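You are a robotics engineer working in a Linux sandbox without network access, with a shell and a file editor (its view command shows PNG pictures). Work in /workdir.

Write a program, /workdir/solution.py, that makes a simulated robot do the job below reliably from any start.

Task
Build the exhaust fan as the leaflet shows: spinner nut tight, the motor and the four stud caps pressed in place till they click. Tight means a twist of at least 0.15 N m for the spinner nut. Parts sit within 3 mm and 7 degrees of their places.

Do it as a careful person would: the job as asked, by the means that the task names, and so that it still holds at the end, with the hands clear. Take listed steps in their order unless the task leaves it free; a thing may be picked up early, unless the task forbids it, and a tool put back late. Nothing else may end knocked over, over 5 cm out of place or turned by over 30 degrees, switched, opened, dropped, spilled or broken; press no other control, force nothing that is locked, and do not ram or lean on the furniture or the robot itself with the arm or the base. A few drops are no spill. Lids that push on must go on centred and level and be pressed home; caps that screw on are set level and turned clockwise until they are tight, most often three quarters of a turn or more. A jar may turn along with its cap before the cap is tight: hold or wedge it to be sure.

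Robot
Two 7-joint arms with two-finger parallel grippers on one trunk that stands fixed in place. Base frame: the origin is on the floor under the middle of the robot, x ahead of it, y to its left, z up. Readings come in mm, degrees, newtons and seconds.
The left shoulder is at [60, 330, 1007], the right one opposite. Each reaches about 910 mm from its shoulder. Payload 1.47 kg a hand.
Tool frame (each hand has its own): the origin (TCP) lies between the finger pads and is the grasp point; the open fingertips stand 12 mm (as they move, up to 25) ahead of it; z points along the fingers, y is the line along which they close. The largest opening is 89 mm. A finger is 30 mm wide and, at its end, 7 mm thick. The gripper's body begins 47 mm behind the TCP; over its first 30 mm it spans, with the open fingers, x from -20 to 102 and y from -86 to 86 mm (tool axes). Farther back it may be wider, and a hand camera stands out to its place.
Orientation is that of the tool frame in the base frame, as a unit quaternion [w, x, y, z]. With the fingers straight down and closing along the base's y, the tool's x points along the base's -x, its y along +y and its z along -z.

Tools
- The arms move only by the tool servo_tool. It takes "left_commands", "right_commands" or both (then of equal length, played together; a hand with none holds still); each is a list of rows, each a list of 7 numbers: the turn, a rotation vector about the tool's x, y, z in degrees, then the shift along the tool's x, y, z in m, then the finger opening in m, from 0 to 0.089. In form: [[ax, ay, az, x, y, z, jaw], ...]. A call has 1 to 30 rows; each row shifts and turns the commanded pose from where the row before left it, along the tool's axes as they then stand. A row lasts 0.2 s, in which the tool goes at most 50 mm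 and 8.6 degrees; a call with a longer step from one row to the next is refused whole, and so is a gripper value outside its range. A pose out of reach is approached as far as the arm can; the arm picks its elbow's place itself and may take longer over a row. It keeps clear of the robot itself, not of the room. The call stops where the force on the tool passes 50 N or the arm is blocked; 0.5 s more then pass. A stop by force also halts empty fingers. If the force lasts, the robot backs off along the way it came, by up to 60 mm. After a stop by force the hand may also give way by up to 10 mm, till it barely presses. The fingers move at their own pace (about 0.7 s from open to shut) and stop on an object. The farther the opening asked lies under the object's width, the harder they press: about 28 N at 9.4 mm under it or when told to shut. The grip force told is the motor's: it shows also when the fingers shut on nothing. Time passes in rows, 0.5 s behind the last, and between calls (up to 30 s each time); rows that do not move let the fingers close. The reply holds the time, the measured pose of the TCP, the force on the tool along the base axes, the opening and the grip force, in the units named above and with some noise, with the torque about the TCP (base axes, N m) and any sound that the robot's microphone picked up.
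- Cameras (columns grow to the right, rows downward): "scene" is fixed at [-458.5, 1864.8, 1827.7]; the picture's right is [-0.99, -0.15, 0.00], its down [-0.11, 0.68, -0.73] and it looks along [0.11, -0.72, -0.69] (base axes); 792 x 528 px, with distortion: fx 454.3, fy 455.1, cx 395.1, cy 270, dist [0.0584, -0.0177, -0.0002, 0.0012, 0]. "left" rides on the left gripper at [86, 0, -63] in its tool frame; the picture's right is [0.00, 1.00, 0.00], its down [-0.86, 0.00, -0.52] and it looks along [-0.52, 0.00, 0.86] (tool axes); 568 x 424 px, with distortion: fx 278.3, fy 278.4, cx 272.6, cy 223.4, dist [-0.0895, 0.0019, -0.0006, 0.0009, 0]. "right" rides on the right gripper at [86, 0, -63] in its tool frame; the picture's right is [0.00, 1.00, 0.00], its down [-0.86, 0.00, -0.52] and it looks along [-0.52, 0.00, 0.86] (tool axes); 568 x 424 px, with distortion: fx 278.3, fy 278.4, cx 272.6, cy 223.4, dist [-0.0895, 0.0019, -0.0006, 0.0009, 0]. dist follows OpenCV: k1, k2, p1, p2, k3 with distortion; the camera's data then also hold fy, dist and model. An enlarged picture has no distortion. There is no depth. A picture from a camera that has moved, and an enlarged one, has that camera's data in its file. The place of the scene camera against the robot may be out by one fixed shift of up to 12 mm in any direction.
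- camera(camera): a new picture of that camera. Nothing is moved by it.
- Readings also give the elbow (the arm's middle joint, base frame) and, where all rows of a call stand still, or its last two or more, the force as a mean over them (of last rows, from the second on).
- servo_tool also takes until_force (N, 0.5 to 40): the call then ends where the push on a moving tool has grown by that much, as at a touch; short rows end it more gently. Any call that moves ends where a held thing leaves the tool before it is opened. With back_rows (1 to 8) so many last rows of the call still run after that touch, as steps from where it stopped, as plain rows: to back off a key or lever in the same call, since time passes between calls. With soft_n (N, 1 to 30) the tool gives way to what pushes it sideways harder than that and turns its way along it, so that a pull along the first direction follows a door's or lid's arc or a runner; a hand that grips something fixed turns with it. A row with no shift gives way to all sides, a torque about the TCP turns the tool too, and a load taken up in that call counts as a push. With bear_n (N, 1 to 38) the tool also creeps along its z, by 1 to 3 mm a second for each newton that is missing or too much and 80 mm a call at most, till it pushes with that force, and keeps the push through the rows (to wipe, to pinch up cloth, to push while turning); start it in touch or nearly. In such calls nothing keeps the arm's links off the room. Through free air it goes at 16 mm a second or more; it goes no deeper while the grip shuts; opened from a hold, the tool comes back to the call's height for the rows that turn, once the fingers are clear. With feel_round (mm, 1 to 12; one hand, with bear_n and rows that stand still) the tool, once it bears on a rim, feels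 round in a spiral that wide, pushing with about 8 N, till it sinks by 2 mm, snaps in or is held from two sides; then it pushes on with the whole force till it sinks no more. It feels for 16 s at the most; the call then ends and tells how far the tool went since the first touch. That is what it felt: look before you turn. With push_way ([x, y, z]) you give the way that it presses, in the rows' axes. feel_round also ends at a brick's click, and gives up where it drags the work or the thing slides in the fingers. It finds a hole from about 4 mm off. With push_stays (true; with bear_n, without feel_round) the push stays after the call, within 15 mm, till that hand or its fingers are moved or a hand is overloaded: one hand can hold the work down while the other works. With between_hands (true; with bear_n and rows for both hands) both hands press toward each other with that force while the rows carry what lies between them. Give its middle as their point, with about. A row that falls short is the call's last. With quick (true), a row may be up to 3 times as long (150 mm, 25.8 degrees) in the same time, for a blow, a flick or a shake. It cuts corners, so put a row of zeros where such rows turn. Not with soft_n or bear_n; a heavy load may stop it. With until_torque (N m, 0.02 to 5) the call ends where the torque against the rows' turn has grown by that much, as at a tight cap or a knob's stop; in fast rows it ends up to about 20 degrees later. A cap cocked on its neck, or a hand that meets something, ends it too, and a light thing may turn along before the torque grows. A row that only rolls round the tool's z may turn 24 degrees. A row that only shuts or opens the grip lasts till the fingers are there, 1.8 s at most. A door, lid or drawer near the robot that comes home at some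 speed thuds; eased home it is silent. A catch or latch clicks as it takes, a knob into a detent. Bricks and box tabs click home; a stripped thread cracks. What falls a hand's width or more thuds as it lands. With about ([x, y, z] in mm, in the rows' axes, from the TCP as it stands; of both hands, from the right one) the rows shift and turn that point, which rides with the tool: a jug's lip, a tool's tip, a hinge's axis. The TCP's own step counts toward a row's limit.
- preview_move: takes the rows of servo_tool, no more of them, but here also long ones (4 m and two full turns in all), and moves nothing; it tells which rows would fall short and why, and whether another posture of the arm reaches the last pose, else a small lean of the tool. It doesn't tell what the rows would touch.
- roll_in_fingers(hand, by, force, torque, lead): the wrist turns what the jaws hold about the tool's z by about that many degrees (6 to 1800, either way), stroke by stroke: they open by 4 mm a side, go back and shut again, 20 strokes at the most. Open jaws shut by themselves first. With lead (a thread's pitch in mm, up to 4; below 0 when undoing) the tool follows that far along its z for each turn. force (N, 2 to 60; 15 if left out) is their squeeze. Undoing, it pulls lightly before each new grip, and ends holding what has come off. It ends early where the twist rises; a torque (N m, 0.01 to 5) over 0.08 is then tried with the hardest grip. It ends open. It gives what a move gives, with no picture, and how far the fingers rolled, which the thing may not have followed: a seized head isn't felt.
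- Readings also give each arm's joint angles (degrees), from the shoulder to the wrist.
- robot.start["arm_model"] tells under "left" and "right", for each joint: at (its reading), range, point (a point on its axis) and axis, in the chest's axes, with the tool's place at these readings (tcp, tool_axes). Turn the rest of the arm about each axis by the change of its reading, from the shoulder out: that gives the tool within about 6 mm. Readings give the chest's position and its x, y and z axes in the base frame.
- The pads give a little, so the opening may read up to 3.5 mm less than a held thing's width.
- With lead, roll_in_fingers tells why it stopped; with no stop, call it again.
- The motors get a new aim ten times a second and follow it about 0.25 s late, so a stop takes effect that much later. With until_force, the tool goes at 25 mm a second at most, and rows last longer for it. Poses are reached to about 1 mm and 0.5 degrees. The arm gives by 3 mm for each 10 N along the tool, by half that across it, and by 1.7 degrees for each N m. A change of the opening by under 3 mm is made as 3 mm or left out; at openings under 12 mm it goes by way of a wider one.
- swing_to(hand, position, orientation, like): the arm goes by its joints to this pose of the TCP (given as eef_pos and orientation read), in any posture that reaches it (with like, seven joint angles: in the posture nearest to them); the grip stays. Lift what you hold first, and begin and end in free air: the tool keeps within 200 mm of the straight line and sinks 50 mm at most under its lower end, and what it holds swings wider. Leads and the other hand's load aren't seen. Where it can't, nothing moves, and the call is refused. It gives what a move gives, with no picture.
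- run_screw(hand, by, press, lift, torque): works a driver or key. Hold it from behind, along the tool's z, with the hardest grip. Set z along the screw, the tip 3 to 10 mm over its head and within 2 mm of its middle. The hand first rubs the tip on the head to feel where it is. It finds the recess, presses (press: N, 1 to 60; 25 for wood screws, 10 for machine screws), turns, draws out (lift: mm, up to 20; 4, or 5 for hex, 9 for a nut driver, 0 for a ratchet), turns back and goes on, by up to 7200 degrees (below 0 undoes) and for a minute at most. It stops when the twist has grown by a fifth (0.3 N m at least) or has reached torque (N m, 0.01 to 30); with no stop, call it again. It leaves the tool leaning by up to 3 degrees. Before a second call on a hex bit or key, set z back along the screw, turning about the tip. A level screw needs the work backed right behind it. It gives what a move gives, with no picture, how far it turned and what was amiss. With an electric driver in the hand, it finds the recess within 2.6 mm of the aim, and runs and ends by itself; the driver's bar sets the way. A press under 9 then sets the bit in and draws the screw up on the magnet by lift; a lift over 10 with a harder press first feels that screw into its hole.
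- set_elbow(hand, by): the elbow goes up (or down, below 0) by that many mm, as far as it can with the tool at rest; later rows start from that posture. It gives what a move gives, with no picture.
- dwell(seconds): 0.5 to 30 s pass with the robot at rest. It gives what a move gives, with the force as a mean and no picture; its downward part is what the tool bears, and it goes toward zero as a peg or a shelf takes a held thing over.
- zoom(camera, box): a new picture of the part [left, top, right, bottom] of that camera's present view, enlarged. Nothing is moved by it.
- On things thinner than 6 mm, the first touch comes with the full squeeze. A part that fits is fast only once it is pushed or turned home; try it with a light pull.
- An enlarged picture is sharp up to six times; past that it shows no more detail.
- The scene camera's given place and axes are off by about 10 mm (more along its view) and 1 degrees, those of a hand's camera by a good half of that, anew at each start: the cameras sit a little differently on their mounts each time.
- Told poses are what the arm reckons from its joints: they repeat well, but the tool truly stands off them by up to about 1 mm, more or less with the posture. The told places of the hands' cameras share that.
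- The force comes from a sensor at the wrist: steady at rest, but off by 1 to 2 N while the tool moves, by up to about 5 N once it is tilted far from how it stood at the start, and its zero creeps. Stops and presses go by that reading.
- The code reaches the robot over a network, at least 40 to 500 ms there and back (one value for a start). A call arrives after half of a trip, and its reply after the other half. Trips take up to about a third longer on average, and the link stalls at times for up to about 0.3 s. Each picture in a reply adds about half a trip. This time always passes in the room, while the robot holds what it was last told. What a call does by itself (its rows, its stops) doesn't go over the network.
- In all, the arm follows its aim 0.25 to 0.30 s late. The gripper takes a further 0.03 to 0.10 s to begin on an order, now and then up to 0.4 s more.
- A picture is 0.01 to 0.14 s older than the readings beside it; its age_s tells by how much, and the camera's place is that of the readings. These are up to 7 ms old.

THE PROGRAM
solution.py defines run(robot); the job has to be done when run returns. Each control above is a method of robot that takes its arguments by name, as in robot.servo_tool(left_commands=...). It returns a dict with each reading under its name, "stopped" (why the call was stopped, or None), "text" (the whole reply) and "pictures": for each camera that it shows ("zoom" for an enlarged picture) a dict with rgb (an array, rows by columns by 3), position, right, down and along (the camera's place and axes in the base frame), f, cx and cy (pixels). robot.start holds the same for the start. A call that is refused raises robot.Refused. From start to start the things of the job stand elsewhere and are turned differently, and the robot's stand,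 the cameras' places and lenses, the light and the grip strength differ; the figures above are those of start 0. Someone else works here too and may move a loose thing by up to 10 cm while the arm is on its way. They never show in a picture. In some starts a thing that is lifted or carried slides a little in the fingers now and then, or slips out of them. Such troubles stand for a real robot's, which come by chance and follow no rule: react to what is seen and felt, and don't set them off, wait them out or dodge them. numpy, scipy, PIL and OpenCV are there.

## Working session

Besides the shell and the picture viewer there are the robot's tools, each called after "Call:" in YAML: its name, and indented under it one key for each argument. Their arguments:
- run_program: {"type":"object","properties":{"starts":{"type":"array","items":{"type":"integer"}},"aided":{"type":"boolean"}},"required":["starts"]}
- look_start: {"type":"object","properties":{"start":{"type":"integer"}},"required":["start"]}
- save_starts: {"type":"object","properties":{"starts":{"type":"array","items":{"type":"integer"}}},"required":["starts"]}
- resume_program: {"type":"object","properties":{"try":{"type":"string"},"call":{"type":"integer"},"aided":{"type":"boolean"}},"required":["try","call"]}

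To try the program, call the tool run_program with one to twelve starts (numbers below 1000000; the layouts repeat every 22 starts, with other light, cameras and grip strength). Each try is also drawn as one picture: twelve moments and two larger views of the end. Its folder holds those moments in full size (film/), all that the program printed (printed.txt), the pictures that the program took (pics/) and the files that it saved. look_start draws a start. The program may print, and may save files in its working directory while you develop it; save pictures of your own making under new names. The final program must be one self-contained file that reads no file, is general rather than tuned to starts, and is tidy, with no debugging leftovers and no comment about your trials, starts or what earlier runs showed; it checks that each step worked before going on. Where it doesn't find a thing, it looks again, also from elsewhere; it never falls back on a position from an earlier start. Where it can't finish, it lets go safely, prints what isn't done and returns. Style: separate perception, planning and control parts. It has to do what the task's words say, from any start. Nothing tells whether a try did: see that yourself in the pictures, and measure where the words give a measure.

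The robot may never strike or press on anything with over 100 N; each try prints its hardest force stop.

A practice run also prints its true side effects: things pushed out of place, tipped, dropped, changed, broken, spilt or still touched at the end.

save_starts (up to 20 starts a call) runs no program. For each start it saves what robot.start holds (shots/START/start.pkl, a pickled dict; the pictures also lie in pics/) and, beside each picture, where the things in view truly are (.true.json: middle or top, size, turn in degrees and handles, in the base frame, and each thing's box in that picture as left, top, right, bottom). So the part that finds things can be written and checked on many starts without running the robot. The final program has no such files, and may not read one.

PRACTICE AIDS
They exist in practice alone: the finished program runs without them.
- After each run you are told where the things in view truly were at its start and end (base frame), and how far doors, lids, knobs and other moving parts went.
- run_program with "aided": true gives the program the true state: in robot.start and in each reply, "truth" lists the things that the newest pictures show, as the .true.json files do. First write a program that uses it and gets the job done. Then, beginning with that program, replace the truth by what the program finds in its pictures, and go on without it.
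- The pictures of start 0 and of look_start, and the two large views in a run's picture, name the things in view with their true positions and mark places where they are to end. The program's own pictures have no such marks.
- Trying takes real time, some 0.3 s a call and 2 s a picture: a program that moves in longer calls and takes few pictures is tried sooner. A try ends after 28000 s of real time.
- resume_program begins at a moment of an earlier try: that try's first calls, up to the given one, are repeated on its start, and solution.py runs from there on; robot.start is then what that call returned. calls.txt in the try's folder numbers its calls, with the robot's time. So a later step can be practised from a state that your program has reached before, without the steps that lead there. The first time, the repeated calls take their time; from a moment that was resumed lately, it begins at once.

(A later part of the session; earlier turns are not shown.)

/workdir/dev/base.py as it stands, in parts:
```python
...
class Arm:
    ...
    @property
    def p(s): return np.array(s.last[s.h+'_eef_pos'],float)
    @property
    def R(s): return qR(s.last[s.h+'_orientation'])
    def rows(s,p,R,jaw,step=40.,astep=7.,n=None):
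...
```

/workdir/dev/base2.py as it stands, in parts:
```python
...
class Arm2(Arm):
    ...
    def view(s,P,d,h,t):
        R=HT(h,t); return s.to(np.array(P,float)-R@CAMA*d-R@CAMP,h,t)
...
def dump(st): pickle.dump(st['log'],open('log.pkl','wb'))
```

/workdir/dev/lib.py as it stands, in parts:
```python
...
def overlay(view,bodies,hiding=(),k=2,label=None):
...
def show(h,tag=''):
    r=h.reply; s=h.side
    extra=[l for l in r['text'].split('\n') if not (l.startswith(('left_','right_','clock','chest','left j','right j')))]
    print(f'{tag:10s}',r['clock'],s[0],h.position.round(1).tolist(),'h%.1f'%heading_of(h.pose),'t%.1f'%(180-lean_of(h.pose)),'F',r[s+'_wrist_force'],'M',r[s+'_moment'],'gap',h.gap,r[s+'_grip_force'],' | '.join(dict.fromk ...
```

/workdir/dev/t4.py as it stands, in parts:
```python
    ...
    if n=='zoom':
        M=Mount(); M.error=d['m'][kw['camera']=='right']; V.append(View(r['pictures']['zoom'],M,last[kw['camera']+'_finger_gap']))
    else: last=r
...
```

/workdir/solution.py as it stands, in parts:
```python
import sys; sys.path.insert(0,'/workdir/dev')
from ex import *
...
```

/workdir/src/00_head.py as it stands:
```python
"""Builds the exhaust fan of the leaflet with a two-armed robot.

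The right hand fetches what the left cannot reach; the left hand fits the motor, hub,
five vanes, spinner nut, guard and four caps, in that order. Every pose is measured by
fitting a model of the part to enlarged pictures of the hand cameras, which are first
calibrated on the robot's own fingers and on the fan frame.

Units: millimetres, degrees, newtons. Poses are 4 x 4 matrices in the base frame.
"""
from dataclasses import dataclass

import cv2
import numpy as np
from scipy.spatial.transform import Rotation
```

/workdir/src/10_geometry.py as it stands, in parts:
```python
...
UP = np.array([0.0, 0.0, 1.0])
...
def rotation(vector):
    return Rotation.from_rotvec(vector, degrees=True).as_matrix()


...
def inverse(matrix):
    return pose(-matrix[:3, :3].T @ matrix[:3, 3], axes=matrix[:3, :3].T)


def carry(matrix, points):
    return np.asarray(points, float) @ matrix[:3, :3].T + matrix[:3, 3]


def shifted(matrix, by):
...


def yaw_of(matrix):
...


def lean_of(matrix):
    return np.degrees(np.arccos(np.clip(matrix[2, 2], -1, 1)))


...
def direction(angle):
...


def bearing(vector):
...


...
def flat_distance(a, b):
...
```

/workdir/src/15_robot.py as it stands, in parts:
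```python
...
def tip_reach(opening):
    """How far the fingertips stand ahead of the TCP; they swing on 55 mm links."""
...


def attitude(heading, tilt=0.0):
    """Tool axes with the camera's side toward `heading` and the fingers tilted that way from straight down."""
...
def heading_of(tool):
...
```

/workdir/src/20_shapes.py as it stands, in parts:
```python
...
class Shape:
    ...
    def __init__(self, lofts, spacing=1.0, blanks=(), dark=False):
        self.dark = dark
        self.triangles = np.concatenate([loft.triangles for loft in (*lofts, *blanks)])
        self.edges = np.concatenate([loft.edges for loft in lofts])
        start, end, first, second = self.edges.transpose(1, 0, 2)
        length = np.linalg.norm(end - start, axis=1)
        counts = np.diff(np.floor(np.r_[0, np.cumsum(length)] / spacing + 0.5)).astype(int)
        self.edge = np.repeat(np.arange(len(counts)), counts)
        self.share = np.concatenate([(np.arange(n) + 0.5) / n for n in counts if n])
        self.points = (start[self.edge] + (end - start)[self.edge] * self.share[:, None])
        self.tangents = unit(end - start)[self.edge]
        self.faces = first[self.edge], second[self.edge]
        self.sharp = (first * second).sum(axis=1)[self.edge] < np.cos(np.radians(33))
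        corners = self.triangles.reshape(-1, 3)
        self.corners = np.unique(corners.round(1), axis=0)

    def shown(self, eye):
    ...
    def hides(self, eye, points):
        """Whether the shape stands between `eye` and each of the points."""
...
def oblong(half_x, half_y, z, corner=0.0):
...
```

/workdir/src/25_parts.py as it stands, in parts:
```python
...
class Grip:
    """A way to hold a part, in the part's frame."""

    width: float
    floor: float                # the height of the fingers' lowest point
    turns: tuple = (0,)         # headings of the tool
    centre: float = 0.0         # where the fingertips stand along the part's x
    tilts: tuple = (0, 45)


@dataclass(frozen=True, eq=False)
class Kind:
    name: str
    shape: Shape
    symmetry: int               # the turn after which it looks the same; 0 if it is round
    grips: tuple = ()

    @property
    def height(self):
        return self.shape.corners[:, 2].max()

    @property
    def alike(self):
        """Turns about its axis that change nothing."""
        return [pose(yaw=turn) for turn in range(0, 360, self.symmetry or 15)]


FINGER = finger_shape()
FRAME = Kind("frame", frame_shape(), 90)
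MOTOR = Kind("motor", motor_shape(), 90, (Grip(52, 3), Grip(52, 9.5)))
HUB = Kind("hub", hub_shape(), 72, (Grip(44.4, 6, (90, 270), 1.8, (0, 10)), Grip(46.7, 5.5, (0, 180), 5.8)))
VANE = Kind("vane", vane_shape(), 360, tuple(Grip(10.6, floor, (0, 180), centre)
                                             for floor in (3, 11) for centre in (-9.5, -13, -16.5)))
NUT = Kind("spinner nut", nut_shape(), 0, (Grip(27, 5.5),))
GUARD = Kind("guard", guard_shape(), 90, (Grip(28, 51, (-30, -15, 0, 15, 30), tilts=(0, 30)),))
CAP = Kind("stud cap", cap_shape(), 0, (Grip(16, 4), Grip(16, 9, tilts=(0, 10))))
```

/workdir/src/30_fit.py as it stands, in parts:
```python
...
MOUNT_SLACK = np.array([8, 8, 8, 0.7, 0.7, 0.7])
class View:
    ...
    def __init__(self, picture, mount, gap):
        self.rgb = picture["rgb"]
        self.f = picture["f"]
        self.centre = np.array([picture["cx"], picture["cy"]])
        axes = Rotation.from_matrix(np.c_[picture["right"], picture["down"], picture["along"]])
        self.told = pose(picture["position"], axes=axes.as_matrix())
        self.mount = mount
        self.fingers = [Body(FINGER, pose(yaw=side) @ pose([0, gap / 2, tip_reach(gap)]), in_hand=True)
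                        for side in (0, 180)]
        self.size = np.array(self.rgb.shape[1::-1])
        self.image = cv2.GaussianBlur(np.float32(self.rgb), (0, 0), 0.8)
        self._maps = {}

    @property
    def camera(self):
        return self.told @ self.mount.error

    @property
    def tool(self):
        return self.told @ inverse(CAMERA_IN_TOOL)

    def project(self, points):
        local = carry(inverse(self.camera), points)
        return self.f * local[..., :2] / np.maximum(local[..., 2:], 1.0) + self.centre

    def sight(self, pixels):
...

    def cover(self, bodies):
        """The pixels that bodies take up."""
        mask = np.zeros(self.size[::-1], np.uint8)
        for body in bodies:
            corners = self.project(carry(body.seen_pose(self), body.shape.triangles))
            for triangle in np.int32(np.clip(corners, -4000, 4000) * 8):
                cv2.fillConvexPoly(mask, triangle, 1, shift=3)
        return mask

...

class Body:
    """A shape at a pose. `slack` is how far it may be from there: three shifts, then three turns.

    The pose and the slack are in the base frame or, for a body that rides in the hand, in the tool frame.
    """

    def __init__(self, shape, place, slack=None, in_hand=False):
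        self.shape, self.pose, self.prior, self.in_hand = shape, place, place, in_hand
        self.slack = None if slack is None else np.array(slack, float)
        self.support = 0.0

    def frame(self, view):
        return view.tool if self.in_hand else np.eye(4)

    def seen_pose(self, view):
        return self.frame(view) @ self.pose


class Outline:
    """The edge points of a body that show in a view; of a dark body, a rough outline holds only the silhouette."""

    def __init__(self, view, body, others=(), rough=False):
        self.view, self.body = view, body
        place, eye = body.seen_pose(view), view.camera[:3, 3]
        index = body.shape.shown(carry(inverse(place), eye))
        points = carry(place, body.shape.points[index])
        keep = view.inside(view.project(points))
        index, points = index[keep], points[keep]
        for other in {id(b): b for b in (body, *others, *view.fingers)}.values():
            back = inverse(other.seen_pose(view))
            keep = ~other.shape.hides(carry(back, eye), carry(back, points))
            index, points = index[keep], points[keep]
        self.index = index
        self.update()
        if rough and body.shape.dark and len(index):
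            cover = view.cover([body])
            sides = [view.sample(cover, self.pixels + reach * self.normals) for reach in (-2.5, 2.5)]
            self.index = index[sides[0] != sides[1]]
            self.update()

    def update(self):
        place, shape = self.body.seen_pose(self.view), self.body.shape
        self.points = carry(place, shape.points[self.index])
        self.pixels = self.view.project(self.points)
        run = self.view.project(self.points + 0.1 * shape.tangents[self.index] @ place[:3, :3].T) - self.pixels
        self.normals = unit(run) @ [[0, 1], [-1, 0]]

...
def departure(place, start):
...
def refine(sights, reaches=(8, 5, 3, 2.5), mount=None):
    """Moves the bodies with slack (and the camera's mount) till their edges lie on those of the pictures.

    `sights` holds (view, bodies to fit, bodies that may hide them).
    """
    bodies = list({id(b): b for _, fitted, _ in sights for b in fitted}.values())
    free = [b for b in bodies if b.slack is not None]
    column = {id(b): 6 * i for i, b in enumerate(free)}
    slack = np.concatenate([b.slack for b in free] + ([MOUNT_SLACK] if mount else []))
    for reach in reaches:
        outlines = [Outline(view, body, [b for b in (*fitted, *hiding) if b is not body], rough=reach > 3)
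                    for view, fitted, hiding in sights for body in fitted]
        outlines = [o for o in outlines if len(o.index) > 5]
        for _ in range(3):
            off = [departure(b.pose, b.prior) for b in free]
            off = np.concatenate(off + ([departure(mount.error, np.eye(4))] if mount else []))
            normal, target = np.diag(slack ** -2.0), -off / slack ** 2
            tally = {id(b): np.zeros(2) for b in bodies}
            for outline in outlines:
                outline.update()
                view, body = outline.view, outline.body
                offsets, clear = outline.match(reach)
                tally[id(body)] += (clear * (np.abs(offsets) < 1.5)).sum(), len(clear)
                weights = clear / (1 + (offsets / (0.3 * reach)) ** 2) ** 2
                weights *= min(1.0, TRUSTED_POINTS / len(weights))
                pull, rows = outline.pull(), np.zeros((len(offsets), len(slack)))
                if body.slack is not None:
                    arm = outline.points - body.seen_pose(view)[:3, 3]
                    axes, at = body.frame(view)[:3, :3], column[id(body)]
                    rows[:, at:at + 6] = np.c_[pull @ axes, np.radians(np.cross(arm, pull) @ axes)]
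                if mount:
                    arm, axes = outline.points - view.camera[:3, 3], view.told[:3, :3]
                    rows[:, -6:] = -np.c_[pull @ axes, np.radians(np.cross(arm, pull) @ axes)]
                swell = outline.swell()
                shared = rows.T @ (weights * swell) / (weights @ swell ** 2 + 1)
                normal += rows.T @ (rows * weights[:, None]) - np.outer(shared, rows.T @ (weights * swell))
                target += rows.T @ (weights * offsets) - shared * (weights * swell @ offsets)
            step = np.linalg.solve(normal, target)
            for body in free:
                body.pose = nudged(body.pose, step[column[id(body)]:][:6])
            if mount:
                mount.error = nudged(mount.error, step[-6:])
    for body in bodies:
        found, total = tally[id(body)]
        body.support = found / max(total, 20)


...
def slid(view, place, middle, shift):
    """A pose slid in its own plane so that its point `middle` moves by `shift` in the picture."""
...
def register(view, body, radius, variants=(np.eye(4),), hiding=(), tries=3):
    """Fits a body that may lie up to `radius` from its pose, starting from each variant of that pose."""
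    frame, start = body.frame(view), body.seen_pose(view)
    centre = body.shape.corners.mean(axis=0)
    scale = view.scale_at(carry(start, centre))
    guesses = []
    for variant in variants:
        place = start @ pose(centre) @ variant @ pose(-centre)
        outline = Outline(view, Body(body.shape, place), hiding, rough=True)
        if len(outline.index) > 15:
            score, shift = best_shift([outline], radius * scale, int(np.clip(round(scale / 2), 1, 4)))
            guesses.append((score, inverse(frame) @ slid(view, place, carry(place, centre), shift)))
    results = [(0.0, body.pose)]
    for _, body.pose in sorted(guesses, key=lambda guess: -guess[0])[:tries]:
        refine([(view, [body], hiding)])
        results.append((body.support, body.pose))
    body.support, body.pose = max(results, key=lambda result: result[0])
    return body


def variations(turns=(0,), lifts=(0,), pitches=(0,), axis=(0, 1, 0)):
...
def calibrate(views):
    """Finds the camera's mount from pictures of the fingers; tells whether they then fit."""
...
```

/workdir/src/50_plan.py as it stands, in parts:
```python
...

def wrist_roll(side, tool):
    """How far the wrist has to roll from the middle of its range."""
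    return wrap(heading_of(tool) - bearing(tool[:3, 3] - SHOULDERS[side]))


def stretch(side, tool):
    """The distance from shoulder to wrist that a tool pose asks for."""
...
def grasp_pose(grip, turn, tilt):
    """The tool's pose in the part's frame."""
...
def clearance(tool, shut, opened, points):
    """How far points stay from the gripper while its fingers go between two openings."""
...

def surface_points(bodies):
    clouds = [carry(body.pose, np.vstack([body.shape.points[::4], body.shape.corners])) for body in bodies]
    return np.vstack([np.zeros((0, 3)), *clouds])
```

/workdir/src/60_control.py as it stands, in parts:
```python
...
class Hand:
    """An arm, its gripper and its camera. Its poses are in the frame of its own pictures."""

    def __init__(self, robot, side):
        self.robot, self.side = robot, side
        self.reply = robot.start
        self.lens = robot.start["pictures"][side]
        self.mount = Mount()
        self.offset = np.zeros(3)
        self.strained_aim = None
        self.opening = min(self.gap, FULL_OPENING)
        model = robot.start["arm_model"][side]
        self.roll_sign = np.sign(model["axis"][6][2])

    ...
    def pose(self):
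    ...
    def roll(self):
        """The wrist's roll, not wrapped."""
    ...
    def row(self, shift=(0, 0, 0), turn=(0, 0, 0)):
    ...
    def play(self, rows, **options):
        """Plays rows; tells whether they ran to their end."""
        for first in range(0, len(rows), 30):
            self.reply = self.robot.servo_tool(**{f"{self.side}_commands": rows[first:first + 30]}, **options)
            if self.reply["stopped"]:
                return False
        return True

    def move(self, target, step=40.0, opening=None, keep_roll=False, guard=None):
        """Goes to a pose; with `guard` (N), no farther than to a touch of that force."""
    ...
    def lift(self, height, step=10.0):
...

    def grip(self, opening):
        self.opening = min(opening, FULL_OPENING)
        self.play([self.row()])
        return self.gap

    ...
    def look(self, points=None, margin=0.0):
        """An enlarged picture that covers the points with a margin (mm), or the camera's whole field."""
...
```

```bash
cd /workdir; python3 - <<'E'
import re
p='src/30_fit.py'; s=open(p).read()
s=s.replace('''        self.fingers = [Body(FINGER, pose(yaw=side) @ pose([0, gap / 2, tip_reach(gap)]), in_hand=True)
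                        for side in (0, 180)]''','''        self.tool = self.told @ inverse(CAMERA_IN_TOOL)
        self.fingers = [Body(FINGER, self.tool @ pose(yaw=side) @ pose([0, gap / 2, tip_reach(gap)]))
                        for side in (0, 180)]''')
s=s.replace('''    @property
    def tool(self):
        return self.told @ inverse(CAMERA_IN_TOOL)

''','')
a=s.index('class Body:'); b=s.index('class Outline:')
s=s[:a]+'''class Body:
    """A shape at a pose. `slack` is how far it may be from there: three shifts, then three turns.

    The slack's axes are those of the base, turned about the vertical by `heading`.
    """

    def __init__(self, shape, place, slack=None, heading=0.0):
        self.shape, self.pose, self.prior = shape, place, place
        self.support = 0.0
        self.stiffness = None
        if slack is not None:
            axes = np.kron(np.eye(2), rotation(UP * heading))
            self.stiffness = axes @ np.diag(np.power(slack, -2.0)) @ axes.T

    @property
    def corners(self):
        return carry(self.pose, self.shape.corners)


'''+s[b:]
s=s.replace('body.seen_pose(self)','body.pose').replace('self.body.seen_pose(self.view)','self.body.pose').replace('body.seen_pose(view)','body.pose').replace('other.seen_pose(view)','other.pose')
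s=s.replace('''        for other in {id(b): b for b in (body, *others, *view.fingers)}.values():
            back = inverse(other.pose)
            keep = ~other.shape.hides(carry(back, eye), carry(back, points))
            index, points = index[keep], points[keep]
''','''        for other in {id(b): b for b in (body, *others, *view.fingers)}.values():
            if len(points) and view.may_hide(other, points):
                back = inverse(other.pose)
                keep = ~other.shape.hides(carry(back, eye), carry(back, points))
                index, points = index[keep], points[keep]
''')
s=s.replace('''    def cover(self, bodies):''','''    def may_hide(self, body, points):
        corners = body.corners
        near, far = self.project(corners), self.project(points)
        apart = (near.min(axis=0) > far.max(axis=0)).any() or (near.max(axis=0) < far.min(axis=0)).any()
        return not apart and corners[:, 2].max() > points[:, 2].min()

    def cover(self, bodies):''')
s=s.replace('''    free = [b for b in bodies if b.slack is not None]''','''    free = [b for b in bodies if b.stiffness is not None]''')
s=s.replace('''    slack = np.concatenate([b.slack for b in free] + ([MOUNT_SLACK] if mount else []))
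''','''    stiffness = block_diag(*[b.stiffness for b in free], *([np.diag(MOUNT_SLACK ** -2.0)] if mount else []))
''')
s=s.replace("normal, target = np.diag(slack ** -2.0), -off / slack ** 2","normal, target = stiffness.copy(), -stiffness @ off")
s=s.replace("np.zeros((len(offsets), len(slack)))","np.zeros((len(offsets), len(off)))")
s=s.replace('''                if body.slack is not None:
                    arm = outline.points - body.pose[:3, 3]
                    axes, at = body.frame(view)[:3, :3], column[id(body)]
                    rows[:, at:at + 6] = np.c_[pull @ axes, np.radians(np.cross(arm, pull) @ axes)]
''','''                if id(body) in column:
                    arm, at = outline.points - body.pose[:3, 3], column[id(body)]
                    rows[:, at:at + 6] = np.c_[pull, np.radians(np.cross(arm, pull))]
''')
s=s.replace("    frame, start = body.frame(view), body.pose\n    centre = body.shape.corners.mean(axis=0)\n","    start, centre = body.pose, body.shape.corners.mean(axis=0)\n")
s=s.replace("inverse(frame) @ slid(","slid(")
open(p,'w').write(s)
p='src/00_head.py'; s=open(p).read()
s=s.replace("from scipy.spatial.transform","from scipy.linalg import block_diag\nfrom scipy.spatial.transform"); open(p,'w').write(s)
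p='src/20_shapes.py'; s=open(p).read()
s=s.replace('''        corners = self.triangles.reshape(-1, 3)
        self.corners = np.unique(corners.round(1), axis=0)
''','''        self.corners = np.unique(self.triangles.reshape(-1, 3).round(1), axis=0)
        self.cloud = self.surface_cloud()

    def surface_cloud(self, spacing=2.5):
        clouds = [self.corners]
        for triangle in self.triangles:
            count = int(np.linalg.norm(triangle - np.roll(triangle, 1, axis=0), axis=1).max() / spacing) + 1
            i, j = np.triu_indices(count + 1)
            clouds.append(np.c_[i, j - i, count - j] / count @ triangle)
        cloud = np.vstack(clouds)
        cloud = cloud[np.argsort(-cloud[:, 2], kind="stable")]
        return cloud[np.unique(np.round(cloud / spacing), axis=0, return_index=True)[1]]
''')
open(p,'w').write(s)
E
grep -n "seen_pose\|in_hand\|\.frame(" src/*.py; cd dev; python3 -c "
import time;t=time.time()
from lib import *
print(time.time()-t)
for k in (FRAME,MOTOR,HUB,VANE,NUT,GUARD,CAP): print(k.name,len(k.shape.cloud),len(k.shape.triangles),len(k.shape.points))
"; python3 - <<'E'
import json,glob
d=json.load(open('/workdir/shots/0/pics/000_scene.true.json')) if glob.glob('/workdir/shots/0/pics/000_scene.true.json') else print(glob.glob('/workdir/shots/0/*')+glob.glob('/workdir/shots/0/pics/*'))
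print(json.dumps(d)[:3000])
E
```

```text
0.7852294445037842
frame 14221 892 7291
motor 1864 400 2387
hub 1454 480 3658
vane 873 84 1801
spinner nut 951 408 1802
guard 7967 1216 2773
stud cap 198 216 1750
{"time_s": 0.0, "things": [{"name": "exhaust fan frame", "centre": [702.0, 104.0, 762.0], "size": [196.0, 196.0, 44.0], "yaw": -87.0, "tilt": 0, "foot_top_z": [740.0, 784.0], "box": [166, 135, 226, 165]}, {"name": "blade hub", "centre": [772.0, -217.0, 755.0], "size": [56.0, 53.0, 22.0], "yaw": -99.0, "tilt": 0, "foot_top_z": [744.0, 766.0], "box": [208, 114, 219, 122]}, {"name": "orange fan vane", "centre": [598.0, -91.0, 753.0], "size": [62.0, 50.0, 18.0], "yaw": -99.0, "tilt": 2, "foot_top_z": [742.0, 763.0], "box": [231, 128, 243, 137]}, {"name": "orange fan vane", "centre": [582.0, -190.0, 753.0], "size": [62.0, 50.0, 18.0], "yaw": -99.0, "tilt": 2, "foot_top_z": [742.0, 763.0], "box": [242, 119, 254, 128]}, {"name": "orange fan vane", "centre": [659.0, -101.0, 753.0], "size": [62.0, 50.0, 18.0], "yaw": -99.0, "tilt": 2, "foot_top_z": [742.0, 763.0], "box": [220, 126, 233, 135]}, {"name": "orange fan vane", "centre": [643.0, -200.0, 753.0], "size": [62.0, 50.0, 18.0], "yaw": -99.0, "tilt": 2, "foot_top_z": [742.0, 763.0], "box": [232, 117, 243, 126]}, {"name": "orange fan vane", "centre": [720.0, -111.0, 753.0], "size": [62.0, 50.0, 18.0], "yaw": -99.0, "tilt": 2, "foot_top_z": [742.0, 763.0], "box": [209, 124, 221, 132]}, {"name": "wire guard", "centre": [723.0, 374.0, 776.0], "size": [172.0, 172.0, 64.0], "yaw": -90.0, "tilt": 0, "foot_top_z": [744.0, 808.0], "box": [133, 163, 193, 197]}, {"name": "square motor", "centre": [789.0, -112.0, 772.0], "size": [52.0, 52.0, 56.0], "yaw": -99.0, "tilt": 0, "foot_top_z": [744.0, 800.0], "box": [193, 117, 209, 131]}, {"name":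 "spinner nut", "centre": [705.0, -206.0, 753.0], "size": [48.0, 48.0, 18.0], "yaw": -99.0, "tilt": 0, "foot_top_z": [744.0, 762.0], "box": [220, 117, 230, 123]}, {"name": "stud cap", "centre": [591.0, 449.0, 751.0], "size": [16.0, 16.0, 15.0], "yaw": -90.0, "tilt": 0, "foot_top_z": [744.0, 759.0]}, {"name": "stud cap", "centre": [591.0, 399.0, 751.0], "size": [16.0, 16.0, 15.0], "yaw": -90.0, "tilt": 0, "foot_top_z": [744.0, 759.0]}, {"name": "stud cap", "centre": [591.0, 349.0, 751.0], "size": [16.0, 16.0, 15.0], "yaw": -90.0, "tilt": 0, "foot_top_z": [744.0, 759.0]}, {"name": "stud cap", "centre": [591.0, 299.0, 751.0], "size": [16.0, 16.0, 15.0], "yaw": -90.0, "tilt": 0, "foot_top_z": [744.0, 759.0]}, {"name": "vane tray", "centre": [689.0, -155.0, 747.0], "size": [240.0, 280.0, 15.0], "yaw": -99.0, "tilt": 0, "foot_top_z": [740.0, 755.0], "box": [185, 110, 261, 142]}, {"name": "guard tray", "centre": [691.0, 374.0, 746.0], "size": [240.0, 280.0, 12.0], "yaw": -90.0, "tilt": 0, "foot_top_z": [740.0, 752.0], "box": [123, 164, 215, 204]}]}
```

```bash
cd /workdir; cat > src/35_scene.py <<'E'


# ======================================================================================
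# Perception: what is known of the scene, and close looks at it
# ======================================================================================

GOOD_FIT = 0.5


class Setback(Exception):
    """Something is not as expected; the job takes stock and goes on from what it then sees."""


class Part:
    """A part that lies loose or, once it has a socket, rides on its host."""

    def __init__(self, kind, place):
        self.kind, self.shape = kind, kind.shape
        self.host = self.socket = None
        self.local = place

    @property
    def pose(self):
        return self.local if self.host is None else self.host.pose @ self.local

    @pose.setter
    def pose(self, place):
        self.local = place if self.host is None else inverse(self.host.pose) @ place

    @property
    def position(self):
        return self.pose[:3, 3]

    @property
    def corners(self):
        return carry(self.pose, self.shape.corners)


class Scene:
    def __init__(self):
        self.parts = []
        self.table = None
        self.free_spots = np.zeros((0, 3))      # x, y and the radius of bare table around them
        self.rims = np.zeros((0, 3))

    @property
    def frame(self):
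        return self.first(FRAME)

    def first(self, kind):
        return next((part for part in self.parts if part.kind is kind), None)

    def loose(self, kind):
        return [part for part in self.parts if part.kind is kind and part.socket is None]

    def others(self, *left_out):
        return [part for part in self.parts if part not in left_out]

    def obstacles(self, *left_out):
        return np.vstack([self.rims, *(carry(part.pose, part.shape.cloud) for part in self.others(*left_out))])


def sight_standing(hand, part, hiding, radius):
    """Fits a part that stands upright within `radius` of its known pose."""
    body = Body(part.shape, part.pose, (radius, radius, 3, 1.5, 1.5, 8))
    view = hand.look(body.corners, 0.7 * radius)
    turns = (-6, -3, 0, 3, 6) if part.kind.symmetry else (0,)
    return register(view, body, radius, variations(turns, (-5, -2.5, 0, 2.5, 5)), hiding), view


def sight_held(hand, part, hold):
    """Fits the part in the fingers, where it may have slid down and tipped."""
    corners = carry(hand.pose @ inverse(hold), part.shape.corners)
    view = hand.look(np.vstack([corners, corners - UP * 8]), 3)
    place = view.tool @ inverse(hold)
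    body = Body(part.shape, place, (1.0, 0.5, 4, 1.5, 4, 1.5), heading_of(view.tool))
    return register(view, body, 3, variations(lifts=(-10, -7.5, -5, -2.5, 0), pitches=(-6, 0, 6), axis=hold[:3, 1]))


def sight_host(hand, host, spot, hiding):
    """Fits the part of the fan that lies around a spot."""
    turning = host.kind is HUB
    body = Body(host.shape, host.pose, (3, 3, 1, 0.3, 0.3, 10 if turning else 1.5))
    view = hand.look(spot, 6)
    return register(view, body, 5, variations(range(-12, 13, 4) if turning else (0,), (-1.5, 0, 1.5)), hiding)
E
python3 - <<'E'
p='/workdir/src/25_parts.py'; s=open(p).read()
s=s.replace("    tilts: tuple = (0, 45)\n","    steepest: int = 40          # the most that the fingers may be tilted\n")
s=s.replace("Grip(44.4, 6, (90, 270), 1.8, (0, 10))","Grip(44.4, 6, (90, 270), 1.8, 10)")
s=s.replace("(-30, -15, 0, 15, 30), tilts=(0, 30))","(-30, -15, 0, 15, 30), steepest=30)")
s=s.replace("(Grip(16, 4), Grip(16, 9, tilts=(0, 10)))","(Grip(16, 3), Grip(16, 3, centre=5), Grip(16, 9, steepest=10))")
s=s.rstrip('\n')+'''


@dataclass(frozen=True, eq=False)
class Socket:
    """Where a part goes on its host; heights count from the part's final place."""

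    name: str
    kind: Kind
    host: Kind
    place: np.ndarray
    entry: float                # where the part first meets its host
    release: float              # where the fingers let go
    thumb: Grip = None          # where the fingertips press the part home
    clicks: bool = False


SOCKETS = [
    Socket("motor", MOTOR, FRAME, pose(UP * 4), 8, 1.2, Grip(16, 24), clicks=True),
    Socket("hub", HUB, MOTOR, pose(UP * 25), 31, 0),
    *(Socket(f"vane {k + 1}", VANE, HUB, pose(yaw=72 * k) @ pose([20, 0, 4]), 12.3, 7.5, Grip(0, 18, (0, 180), 4, 0))
      for k in range(5)),
    Socket("spinner nut", NUT, HUB, pose(UP * 22), 9, 8),
    Socket("guard", GUARD, FRAME, pose(UP * 26), 18, 0),
    *(Socket(f"stud cap {k + 1}", CAP, FRAME, pose(yaw=90 * k) @ pose([77, 77, 27.5]), 11.5, 1.2,
             Grip(0, 15, steepest=30), clicks=True) for k in range(4)),
]
'''
open(p,'w').write(s)
p='/workdir/src/50_plan.py'; s=open(p).read()
s=s[:s.index('def surface_points')]
s=s.replace('''def wrist_roll''','''EASY_STRETCH, FULL_STRETCH = 612.0, 634.0
FULL_ROLL = 145.0
FINGER_PLAY = 12.0          # how much wider than a part the fingers open


def wrist_roll''',1)
s+='''def nearby(points, centre, radius):
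    return points[np.hypot(*(points[:, :2] - centre[:2]).T) < radius]


def reach_cost(side, tool):
    length, roll = stretch(side, shifted(tool, UP * 20)), abs(wrist_roll(side, tool))
    if length > FULL_STRETCH or roll > FULL_ROLL:
        return np.inf
    return max(0.0, length - EASY_STRETCH) / 12 + (roll / 110) ** 2


def pose_cost(side, tool, width, obstacles):
    """How awkward it is to work the fingers at a tool pose; infinite where it can't be done."""
    cost = reach_cost(side, tool)
    if np.isfinite(cost):
        room = clearance(tool, width, width + FINGER_PLAY, obstacles)
        cost = cost + max(0.0, 4 - room) / 2 if room > 0.2 else np.inf
    return cost


@dataclass(frozen=True)
class Transfer:
    """How one hand takes a part to a goal; `hold` is the tool's pose in the part's frame."""

    cost: float
    grip: Grip = None
    hold: np.ndarray = None
    goal: np.ndarray = None


@lru_cache(maxsize=None)
def holds_of(kind):
    """The grips, tool poses and costs that don't meet the part itself."""
    holds = []
    for rank, grip in enumerate(kind.grips):
        for turn, tilt in product(grip.turns, range(0, grip.steepest + 1, 5)):
            hold = grasp_pose(grip, turn, tilt)
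            if clearance(hold, grip.width + 2, grip.width + FINGER_PLAY, kind.shape.cloud) > 0.5:
                holds.append((grip, hold, 0.3 * rank + tilt / 15))
    return holds


def hold_costs(side, kind, place, obstacles):
    """The cost of each hold (rows) from each of the part's alike sides (columns) at a place."""
    obstacles = nearby(obstacles, place[:3, 3], 190)
    obstacles = obstacles[obstacles[:, 2] > place[2, 3] - 2]
    return np.array([[pose_cost(side, place @ turn @ hold, grip.width, obstacles) for turn in kind.alike]
                     for grip, hold, _ in holds_of(kind)])


def best_transfer(kind, taking, leaving, goal):
    """The cheapest hold for both ends. A part that isn't round rather keeps the way it faces."""
    turned_over = 3.0 * (kind.symmetry > 0) * (1 - np.eye(len(kind.alike)))
    own = np.array([cost for _, _, cost in holds_of(kind)])
    costs = own[:, None, None] + taking[:, :, None] + leaving[:, None, :] + turned_over
    index, first, last = np.unravel_index(costs.argmin(), costs.shape)
    grip, hold, _ = holds_of(kind)[index]
    return Transfer(costs.min(), grip, kind.alike[first] @ hold, goal @ kind.alike[last] @ inverse(kind.alike[first]))


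def socket_pose(scene, socket):
    return scene.first(socket.host).pose @ socket.place


def parking_places(scene, kind, obstacles):
    """Poses on bare table in easy reach of both hands, where a part can stand with room for the fingers."""
    centre = kind.shape.corners.mean(axis=0) * [1, 1, 0]
    radius = np.hypot(*(kind.shape.corners - centre)[:, :2].T).max()
    spots = scene.free_spots[scene.free_spots[:, 2] > 0.75 * radius]
    if not len(spots):
        return []
    away = np.max([np.hypot(*(spots[:, :2] - shoulder[:2]).T) for shoulder in SHOULDERS.values()], axis=0)
    merit = np.minimum(spots[:, 2], radius + 15) - np.maximum(away - 650, 0) / 2 - away / 50
    for spot in spots[np.argsort(-merit)]:
        if not len(nearby(obstacles, spot, radius + 8)):
            return [pose([*spot[:2], scene.table], yaw) @ pose(-centre)
                    for yaw in (range(-180, 180, 30) if kind.symmetry else (0,))]
    return []


def plan_route(scene, part, socket):
    """The hand that takes the part next, and how: the left to its socket, or the right to a parking place."""
    kind, obstacles, start = part.kind, scene.obstacles(part), level(part.pose)
    goal = socket_pose(scene, socket)
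    leaving = hold_costs("left", kind, shifted(goal, UP * socket.release), obstacles)
    direct = best_transfer(kind, hold_costs("left", kind, start, obstacles), leaving, goal)
    options = [(direct.cost, "left", direct)]
    if direct.cost > 4:
        taking = hold_costs("right", kind, start, obstacles)
        for place in parking_places(scene, kind, obstacles):
            fetch = best_transfer(kind, taking, hold_costs("right", kind, place, obstacles), place)
            if np.isfinite(fetch.cost):
                onward = best_transfer(kind, hold_costs("left", kind, fetch.goal, obstacles), leaving, goal)
                options.append((fetch.cost + onward.cost + 3, "right", fetch))
    cost, side, transfer = min(options, key=lambda option: option[0])
    if not np.isfinite(cost):
        raise Setback(f"no way to take the {kind.name}")
    return side, transfer


def plan_thumb(scene, part):
    """The tool pose at which the fingertips touch a fitted part from above."""
    thumb, obstacles = part.socket.thumb, nearby(scene.obstacles(part), part.position, 190)
    options = []
    for turn, heading, tilt in product(part.kind.alike, thumb.turns, range(0, thumb.steepest + 1, 5)):
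        tool = level(part.pose) @ turn @ thumb_pose(thumb, heading, tilt)
        room = clearance(shifted(tool, UP * 2), thumb.width, thumb.width, obstacles)
        options.append((reach_cost("left", tool) + tilt / 10 + (0 if room > 0.5 else 100), tool))
    return min(options, key=lambda option: option[0])[1]


def thumb_pose(thumb, turn, tilt):
    """Like a grasp pose, but tilted fingers touch with their lowest corner."""
    slope = np.radians(tilt)
    tip = pose([thumb.centre, 0, thumb.floor + 12.6 * np.sin(slope) + 3.2 * (1 - np.cos(slope))],
               axes=attitude(turn, tilt))
    return shifted(tip, (11.0 if tilt else 0.0) * direction(turn)) @ pose(-UP * tip_reach(thumb.width))


def travel_level(start, target, hanging, radius, obstacles):
    """The lowest height at which the TCP may cross, with `hanging` mm below it out to `radius`."""
    way = (target - start)[:2]
    share = np.clip((obstacles[:, :2] - start[:2]) @ way / max(way @ way, 1e-6), 0, 1)
    aside = np.hypot(*(obstacles[:, :2] - start[:2] - share[:, None] * way).T)
    return max(obstacles[aside < radius + 12, 2].max(initial=0) + hanging + 12,
               obstacles[aside < 160, 2].max(initial=0))
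'''
open(p,'w').write(s)
p='/workdir/src/00_head.py'; s=open(p).read()
s=s.replace("from dataclasses import dataclass\n","from dataclasses import dataclass\nfrom functools import lru_cache\nfrom itertools import product\n"); open(p,'w').write(s)
p='/workdir/src/10_geometry.py'; s=open(p).read()
s=s.replace('''def lean_of''','''def level(matrix):
    return pose(matrix[:3, 3], yaw_of(matrix))


def lean_of'''); open(p,'w').write(s)
E
cat > src/70_job.py <<'E'


# ======================================================================================
# Control: handling parts
# ======================================================================================

class Builder:
    def __init__(self, robot):
        self.left, self.right = self.hands = Hand(robot, "left"), Hand(robot, "right")
        self.scene = Scene()

    def rest_pose(self, hand):
        return pose([480, SHOULDERS[hand.side][1], 980], axes=attitude(0, 10))

    def prepare(self, hand):
        """Takes a hand to its rest and calibrates its camera on its fingers."""
        spot = self.rest_pose(hand)[:3, 3]
        spot[2] = max(spot[2], hand.position[2])
        hand.move(pose(spot, axes=hand.pose[:3, :3]), keep_roll=True)
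        for ahead, tilt in ((100, 20), (60, 0), (130, 35)):
            hand.move(pose(spot + [ahead, 0, 0], axes=attitude(0, tilt)))
            views = []
            for opening in (30, 80):
                hand.grip(opening)
                hand.play([hand.row()])
                tips = list(product((-16, 16), (-opening / 2 - 10, opening / 2 + 10), (-5, tip_reach(opening))))
                views.append(hand.look(carry(hand.pose, tips), 15))
            if calibrate(views):
                break
        hand.move(self.rest_pose(hand))

    def travel(self, hand, target, opening=None):
        """Takes the empty hand to a pose, over everything on the table, once the other hand is out of the way."""
        self.make_way(hand)
        height = travel_level(hand.position, target[:3, 3], 50, 70, self.scene.obstacles())
        if hand.position[2] < height - 1:
            hand.lift(height - hand.position[2], step=25)
        hand.move(shifted(target, UP * max(0.0, height - target[2, 3])), opening=opening)
        if target[2, 3] < height - 1:
            hand.move(target, step=20)

    def make_way(self, hand):
        other = self.right if hand is self.left else self.left
        rest = self.rest_pose(other)
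        if flat_distance(other.position, rest[:3, 3]) > 20:
            other.lift(max(0.0, self.scene.table + 150 - other.position[2]), step=25)
            other.move(rest)

    def take_across(self, hand, part, hold, place):
        """Carries a held part to a pose, just clear of what stands on the way."""
        target = place @ hold
        hanging = hand.position[2] - (hand.pose @ inverse(hold))[2, 3] + 8
        radius = max(np.hypot(*(carry(place, part.shape.corners) - target[:3, 3])[:, :2].T).max(), hand.gap / 2 + 25)
        height = travel_level(hand.position, target[:3, 3], hanging, radius, self.scene.obstacles(part))
        height = max(height, target[2, 3])
        if hand.position[2] < height - 1:
            hand.lift(height - hand.position[2])
            self.check_grip(hand, part)
        hand.move(shifted(target, UP * (height - target[2, 3])), step=25)
        self.check_grip(hand, part)
        if target[2, 3] < height - 1:
            hand.move(target, step=10)
            self.check_grip(hand, part)

    def check_grip(self, hand, part):
        if not any(grip.width - 4 < hand.gap < grip.width + 2 for grip in part.kind.grips):
            raise Setback(f"the {part.kind.name} is not in the fingers")

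    def measure_hold(self, hand, part, hold):
        body = sight_held(hand, part, hold)
        if body.support < GOOD_FIT:
            raise Setback(f"the {part.kind.name} is not seen in the fingers")
        part.pose = body.pose
        return inverse(body.pose) @ hand.pose

    def pick(self, hand, part, transfer):
        """Grips a standing part; gives the tool's pose in the part's frame."""
        kind, grip, others = part.kind, transfer.grip, self.scene.others(part)
        clear = kind.height - grip.floor
        self.travel(hand, shifted(level(part.pose) @ transfer.hold, UP * (clear + 50)), opening=70)
        body, first = sight_standing(hand, part, others, 12)
        if body.support < GOOD_FIT:
            raise Setback(f"the {kind.name} is not where it was")
        hand.move(shifted(level(body.pose) @ transfer.hold, UP * (clear + 6)), 20, grip.width + FINGER_PLAY)
        second = hand.look(body.corners, 4)
        refine([(first, [body], others), (second, [body], others)], (5, 3, 2.5))
        if body.support < GOOD_FIT:
            raise Setback(f"the {kind.name} is not where it was")
        part.pose = body.pose
        if not hand.move(level(part.pose) @ transfer.hold, step=5, guard=8):
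            raise Setback(f"the fingers don't get down beside the {kind.name}")
        hand.grip(0)
        self.check_grip(hand, part)
        return inverse(part.pose) @ hand.pose

    def put_down(self, hand, part, hold, place):
        self.take_across(hand, part, hold, shifted(place, UP * 15))
        hold = self.measure_hold(hand, part, hold)
        hand.move(shifted(place @ hold, -UP), step=4, guard=10)
        part.pose = level(hand.pose @ inverse(hold))
        self.let_go(hand, part)

    def let_go(self, hand, part):
        hand.ease()
        hand.grip(hand.gap + FINGER_PLAY)
        hand.lift(part.corners[:, 2].max() + 35 - hand.position[2], step=15)

    def insert(self, part, hold, socket, goal):
        """Takes the held part to its socket and lowers it till the fingers may let go."""
        hand, host = self.left, self.scene.first(socket.host)
        local = inverse(host.pose) @ goal
        above = shifted(goal, UP * (socket.entry + 22))
        self.take_across(hand, part, hold, shifted(above, peek_offset(part.kind, goal @ hold)))
        hold = self.measure_hold(hand, part, hold)
        body = sight_host(hand, host, socket_surroundings(host, socket), self.scene.others(host))
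        if body.support < GOOD_FIT:
            raise Setback(f"the {host.kind.name} is not where it was")
        host.pose = body.pose
        home = level(host.pose @ local) @ hold
        for height, step in ((socket.entry + 14, 10), (socket.entry + 6, 4), (socket.entry + 2, 4)):
            hand.move(shifted(home, UP * height), step)
        hand.move(shifted(home, UP * socket.release), step=2.5, guard=6)
        self.check_grip(hand, part)
        part.host, part.socket = host, socket
        part.pose = hand.pose @ inverse(hold)
        return hand.position[2] - home[2, 3]

    def fetch(self, socket):
        """Gets a part for a socket into the left hand."""
        while True:
            parts = self.scene.loose(socket.kind)
            if not parts:
                raise Setback(f"no loose {socket.kind.name} is seen")
            part = min(parts, key=lambda p: flat_distance(p.position, SHOULDERS["left"]))
            side, transfer = plan_route(self.scene, part, socket)
            if side == "left":
                return part, self.pick(self.left, part, transfer), transfer.goal
            self.put_down(self.right, part, self.pick(self.right, part, transfer), transfer.goal)
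E
cat >> src/50_plan.py <<'E'


def peek_offset(kind, tool):
    """A step aside after which the held part no longer hides its socket from the camera."""
    if kind is GUARD:
        return np.zeros(3)
    across = direction(heading_of(tool) + 90)
    inward = -np.sign(across @ (tool[:3, 3] - SHOULDERS["left"]))
    return inward * across * 38 if kind is VANE else -direction(heading_of(tool)) * 30


def socket_surroundings(host, socket):
    if socket.kind is CAP:
        return carry(host.pose @ socket.place, oblong(35, 35, 0))
    return carry(host.pose, oblong(42, 42, 8)) if socket.kind is MOTOR else host.corners
E
python3 - <<'E'
p='/workdir/src/60_control.py'; s=open(p).read()
s=s.replace('''    def grip(self, opening):''','''    def ease(self):
        """Takes the aim back to where the tool stands, so that the arm no longer pushes."""
        if self.strained_aim is not None:
            self.move(self.pose, step=5, keep_roll=True)

    def grip(self, opening):''')
open(p,'w').write(s)
E
cat > dev/hook.py <<'E'
"""dev: logging hooks round the real code"""
import lib
from lib import *
np.set_printoptions(suppress=True,linewidth=200)
LOG=open('log.txt','w'); N=[0]; CALLS=[0]
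def log(*a): print(*a,file=LOG,flush=True)
class Tap:
    def __init__(s,robot,first=0):
        s._r=robot; s.start=robot.start; s.Refused=robot.Refused; s.log=[('start',{},dict(robot.start))]; CALLS[0]=first
    def __getattr__(s,name):
        f=getattr(s._r,name)
        def call(**kw):
            r=f(**kw); CALLS[0]+=1
            s.log.append((name,kw,{k:v for k,v in r.items() if name=='zoom' or k!='pictures'}))
            if name!='zoom':
                sd=kw.get('hand') or ('left' if 'left_commands' in kw else 'right'); rows=kw.get(sd+'_commands',[])
                T=pose(r[sd+'_eef_pos'],axes=Rotation.from_quat(np.roll(r[sd+'_orientation'],-1)).as_matrix())
                extra=[l for l in r['text'].split('\n') if l.strip() and not l.startswith(('left_','right_','clock','chest','left j','right j'))]
                log(f"{CALLS[0]:4d} {r['clock']:6.1f} {sd[0]} {name[:5]}{len(rows):2d}",{k:v for k,v in kw.items() if 'comm' not in k and k!='hand'} or '',r[sd+'_eef_pos'],'h%.1f t%.1f'%(heading_of(T),180-lean_of(T)),'F',r[sd+'_wrist_force'],'M',r[sd+'_moment'],'g',r[sd+'_finger_gap'],' | '.join(dict.fromkeys(extra))[:300])
            return r
        return call
    def save(s): pickle.dump(s.log,open('rec.pkl','wb'))
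NAMES={id(k.shape):k.name.split()[-1] for k in (FRAME,MOTOR,HUB,VANE,NUT,GUARD,CAP)}
def keep(v,bodies,hiding=(),label=''):
    Image.fromarray(overlay(v,bodies,hiding,k=1,label=f'{CALLS[0]} {label} '+' '.join('%.2f'%b.support for b in bodies))).save(f'o{CALLS[0]:04d}_{N[0]:03d}_{label}.jpg',quality=88); N[0]+=1
_register,_refine=lib.register,lib.refine; DEPTH=[0]
def report(view,body,hiding,who):
    n=NAMES.get(id(body.shape),'?')
    log(f'       SEE {who} {n} {body.support:.2f}',body.pose[:3,3].round(2).tolist(),'yaw %.1f lean %.1f'%(yaw_of(body.pose),lean_of(body.pose)),'d',departure(body.pose,body.prior).round(1).tolist()); keep(view,[body],hiding,who+'_'+n)
def register(view,body,radius,variants=(np.eye(4),),hiding=(),tries=3):
    DEPTH[0]+=1; r=_register(view,body,radius,variants,hiding,tries); DEPTH[0]-=1
    report(view,body,hiding,sys._getframe(1).f_code.co_name.replace('sight_','')); return r
def refine(sights,*a,**k):
    r=_refine(sights,*a,**k); who=sys._getframe(1).f_code.co_name
    if not DEPTH[0] and who!='calibrate':
        v,bs,h=sights[-1]
        for b in bs: report(v,b,h,who)
    return r
lib.register,lib.refine=register,refine
KINDS={'exhaust fan frame':FRAME,'blade hub':HUB,'orange fan vane':VANE,'wire guard':GUARD,'square motor':MOTOR,'spinner nut':NUT,'stud cap':CAP}
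def truth_scene(scene,start):
    T=json.load(open(f'/workdir/shots/{start}/pics/000_scene.true.json'))['things']; scene.table=740.; rims=[]
    for t in T:
        P=pose([*t['centre'][:2],744],t['yaw'])
        if t['name'] in KINDS:
            k=KINDS[t['name']]
            if k is VANE: P=P@pose([-24,0,0])
            if k is FRAME: P[2,3]=740
            scene.parts.append(Part(k,P))
        else:
            c=oblong(t['size'][0]/2-2,t['size'][1]/2-2,t['foot_top_z'][1]-744); rims+=[carry(P,np.linspace(a,b,100)) for a,b in zip(c,np.roll(c,1,0))]
    scene.rims=np.vstack(rims); O=scene.obstacles()
    g=np.array([(x,y) for x in range(490,600,8) for y in range(-200,250,8)],float)
    from scipy.spatial import cKDTree
    scene.free_spots=np.c_[g,np.minimum(cKDTree(O[:,:2]).query(g)[0],g[:,0]-482)]
def checkpoint(B,name):
    h=B.left; h.play([h.row()]); K=list(KINDS.values())
    d=dict(call=CALLS[0],hands=[(h.mount.error,h.offset,h.opening,h.strained_aim) for h in B.hands],scene={k:v for k,v in vars(B.scene).items() if k!='parts'},
           parts=[(K.index(p.kind),p.local,None if p.host is None else B.scene.parts.index(p.host),None if p.socket is None else SOCKETS.index(p.socket)) for p in B.scene.parts],
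           start={k:B.left.robot.start[k] for k in ('pictures','arm_model')})
    pickle.dump(d,open(f'cp_{name}.pkl','wb')); log('CHECKPOINT',name,CALLS[0]); print('CHECKPOINT',name,CALLS[0])
def restore(robot,path):
    d=pickle.load(open(path,'rb')); robot.start.update(d['start']); tap=Tap(robot,d['call']); B=Builder(tap); K=list(KINDS.values())
    for h,(m,o,op,sa) in zip(B.hands,d['hands']): h.mount.error,h.offset,h.opening,h.strained_aim=m,o,op,sa
    vars(B.scene).update(d['scene']); B.scene.parts=[Part(K[k],l) for k,l,_,_ in d['parts']]
    for p,(_,_,h,s) in zip(B.scene.parts,d['parts']):
        if h is not None: p.host=B.scene.parts[h]
        if s is not None: p.socket=SOCKETS[s]
    return B
E
cd /tmp && cat > /tmp/tp.py <<'E'
import sys; sys.path.insert(0,'/workdir/dev')
from hook import *
for s in range(22):
    sc=Scene(); truth_scene(sc,s); f=sc.frame
    d=flat_distance(f.position,SHOULDERS['left'])
    if d>693: f.pose=shifted(f.pose,-direction(bearing(f.position-SHOULDERS['left']))*(d-688))
    out=[]; t0=time.time()
    for k in SOCKETS:
        try:
            txt=''
            while True:
                p=min(sc.loose(k.kind),key=lambda p: flat_distance(p.position,SHOULDERS['left']))
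                side,tr=plan_route(sc,p,k); T=p.pose@tr.hold
                txt+=f"{side[0]}{k.kind.grips.index(tr.grip)}t{180-lean_of(T):.0f}c{tr.cost:.1f} "
                p.pose=tr.goal
                if side=='left': break
            g=p.pose; p.host=sc.first(k.host); p.socket=k; p.pose=g
            if k.thumb: T=plan_thumb(sc,p); txt+='T%.0f'%(180-lean_of(T))
            out.append(k.name[-3:]+':'+txt)
        except Setback as e: out.append(k.name+' '+str(e)); break
    print(s,'%.0fs'%(time.time()-t0),'| '.join(out))
E
python3 /tmp/tp.py
```

```text
0 5s tor:r0t20c1.5 l1t0c1.1 T0| hub:r0t10c0.7 l0t0c0.0 | e 1:l3t0c3.5 T0| e 2:l5t10c4.2 T0| e 3:r0t0c0.5 l3t0c3.5 T0| e 4:r0t0c0.5 l3t10c2.5 T0| e 5:r0t10c1.3 l3t10c2.6 T0| nut:l0t40c2.7 | ard:l0t0c0.1 | p 1:l1t25c2.5 T25| p 2:l1t15c1.7 T15| p 3:l0t0c0.0 T0| p 4:l0t0c0.3 T0Traceback (most recent call last):
  File "/tmp/tp.py", line 4, in <module>
    sc=Scene(); truth_scene(sc,s); f=sc.frame
                ~~~~~~~~~~~^^^^^^
  File "/workdir/dev/hook.py", line 52, in truth_scene
    scene.rims=np.vstack(rims); O=scene.obstacles()
               ~~~~~~~~~^^^^^^
    return _nx.concatenate(arrs, 0, dtype=dtype, casting=casting)
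           ~~~~~~~~~~~~~~~^^^^^^^^^^^^^^^^^^^^^^^^^^^^^^^^^^^^^^^
ValueError: need at least one array to concatenate
```

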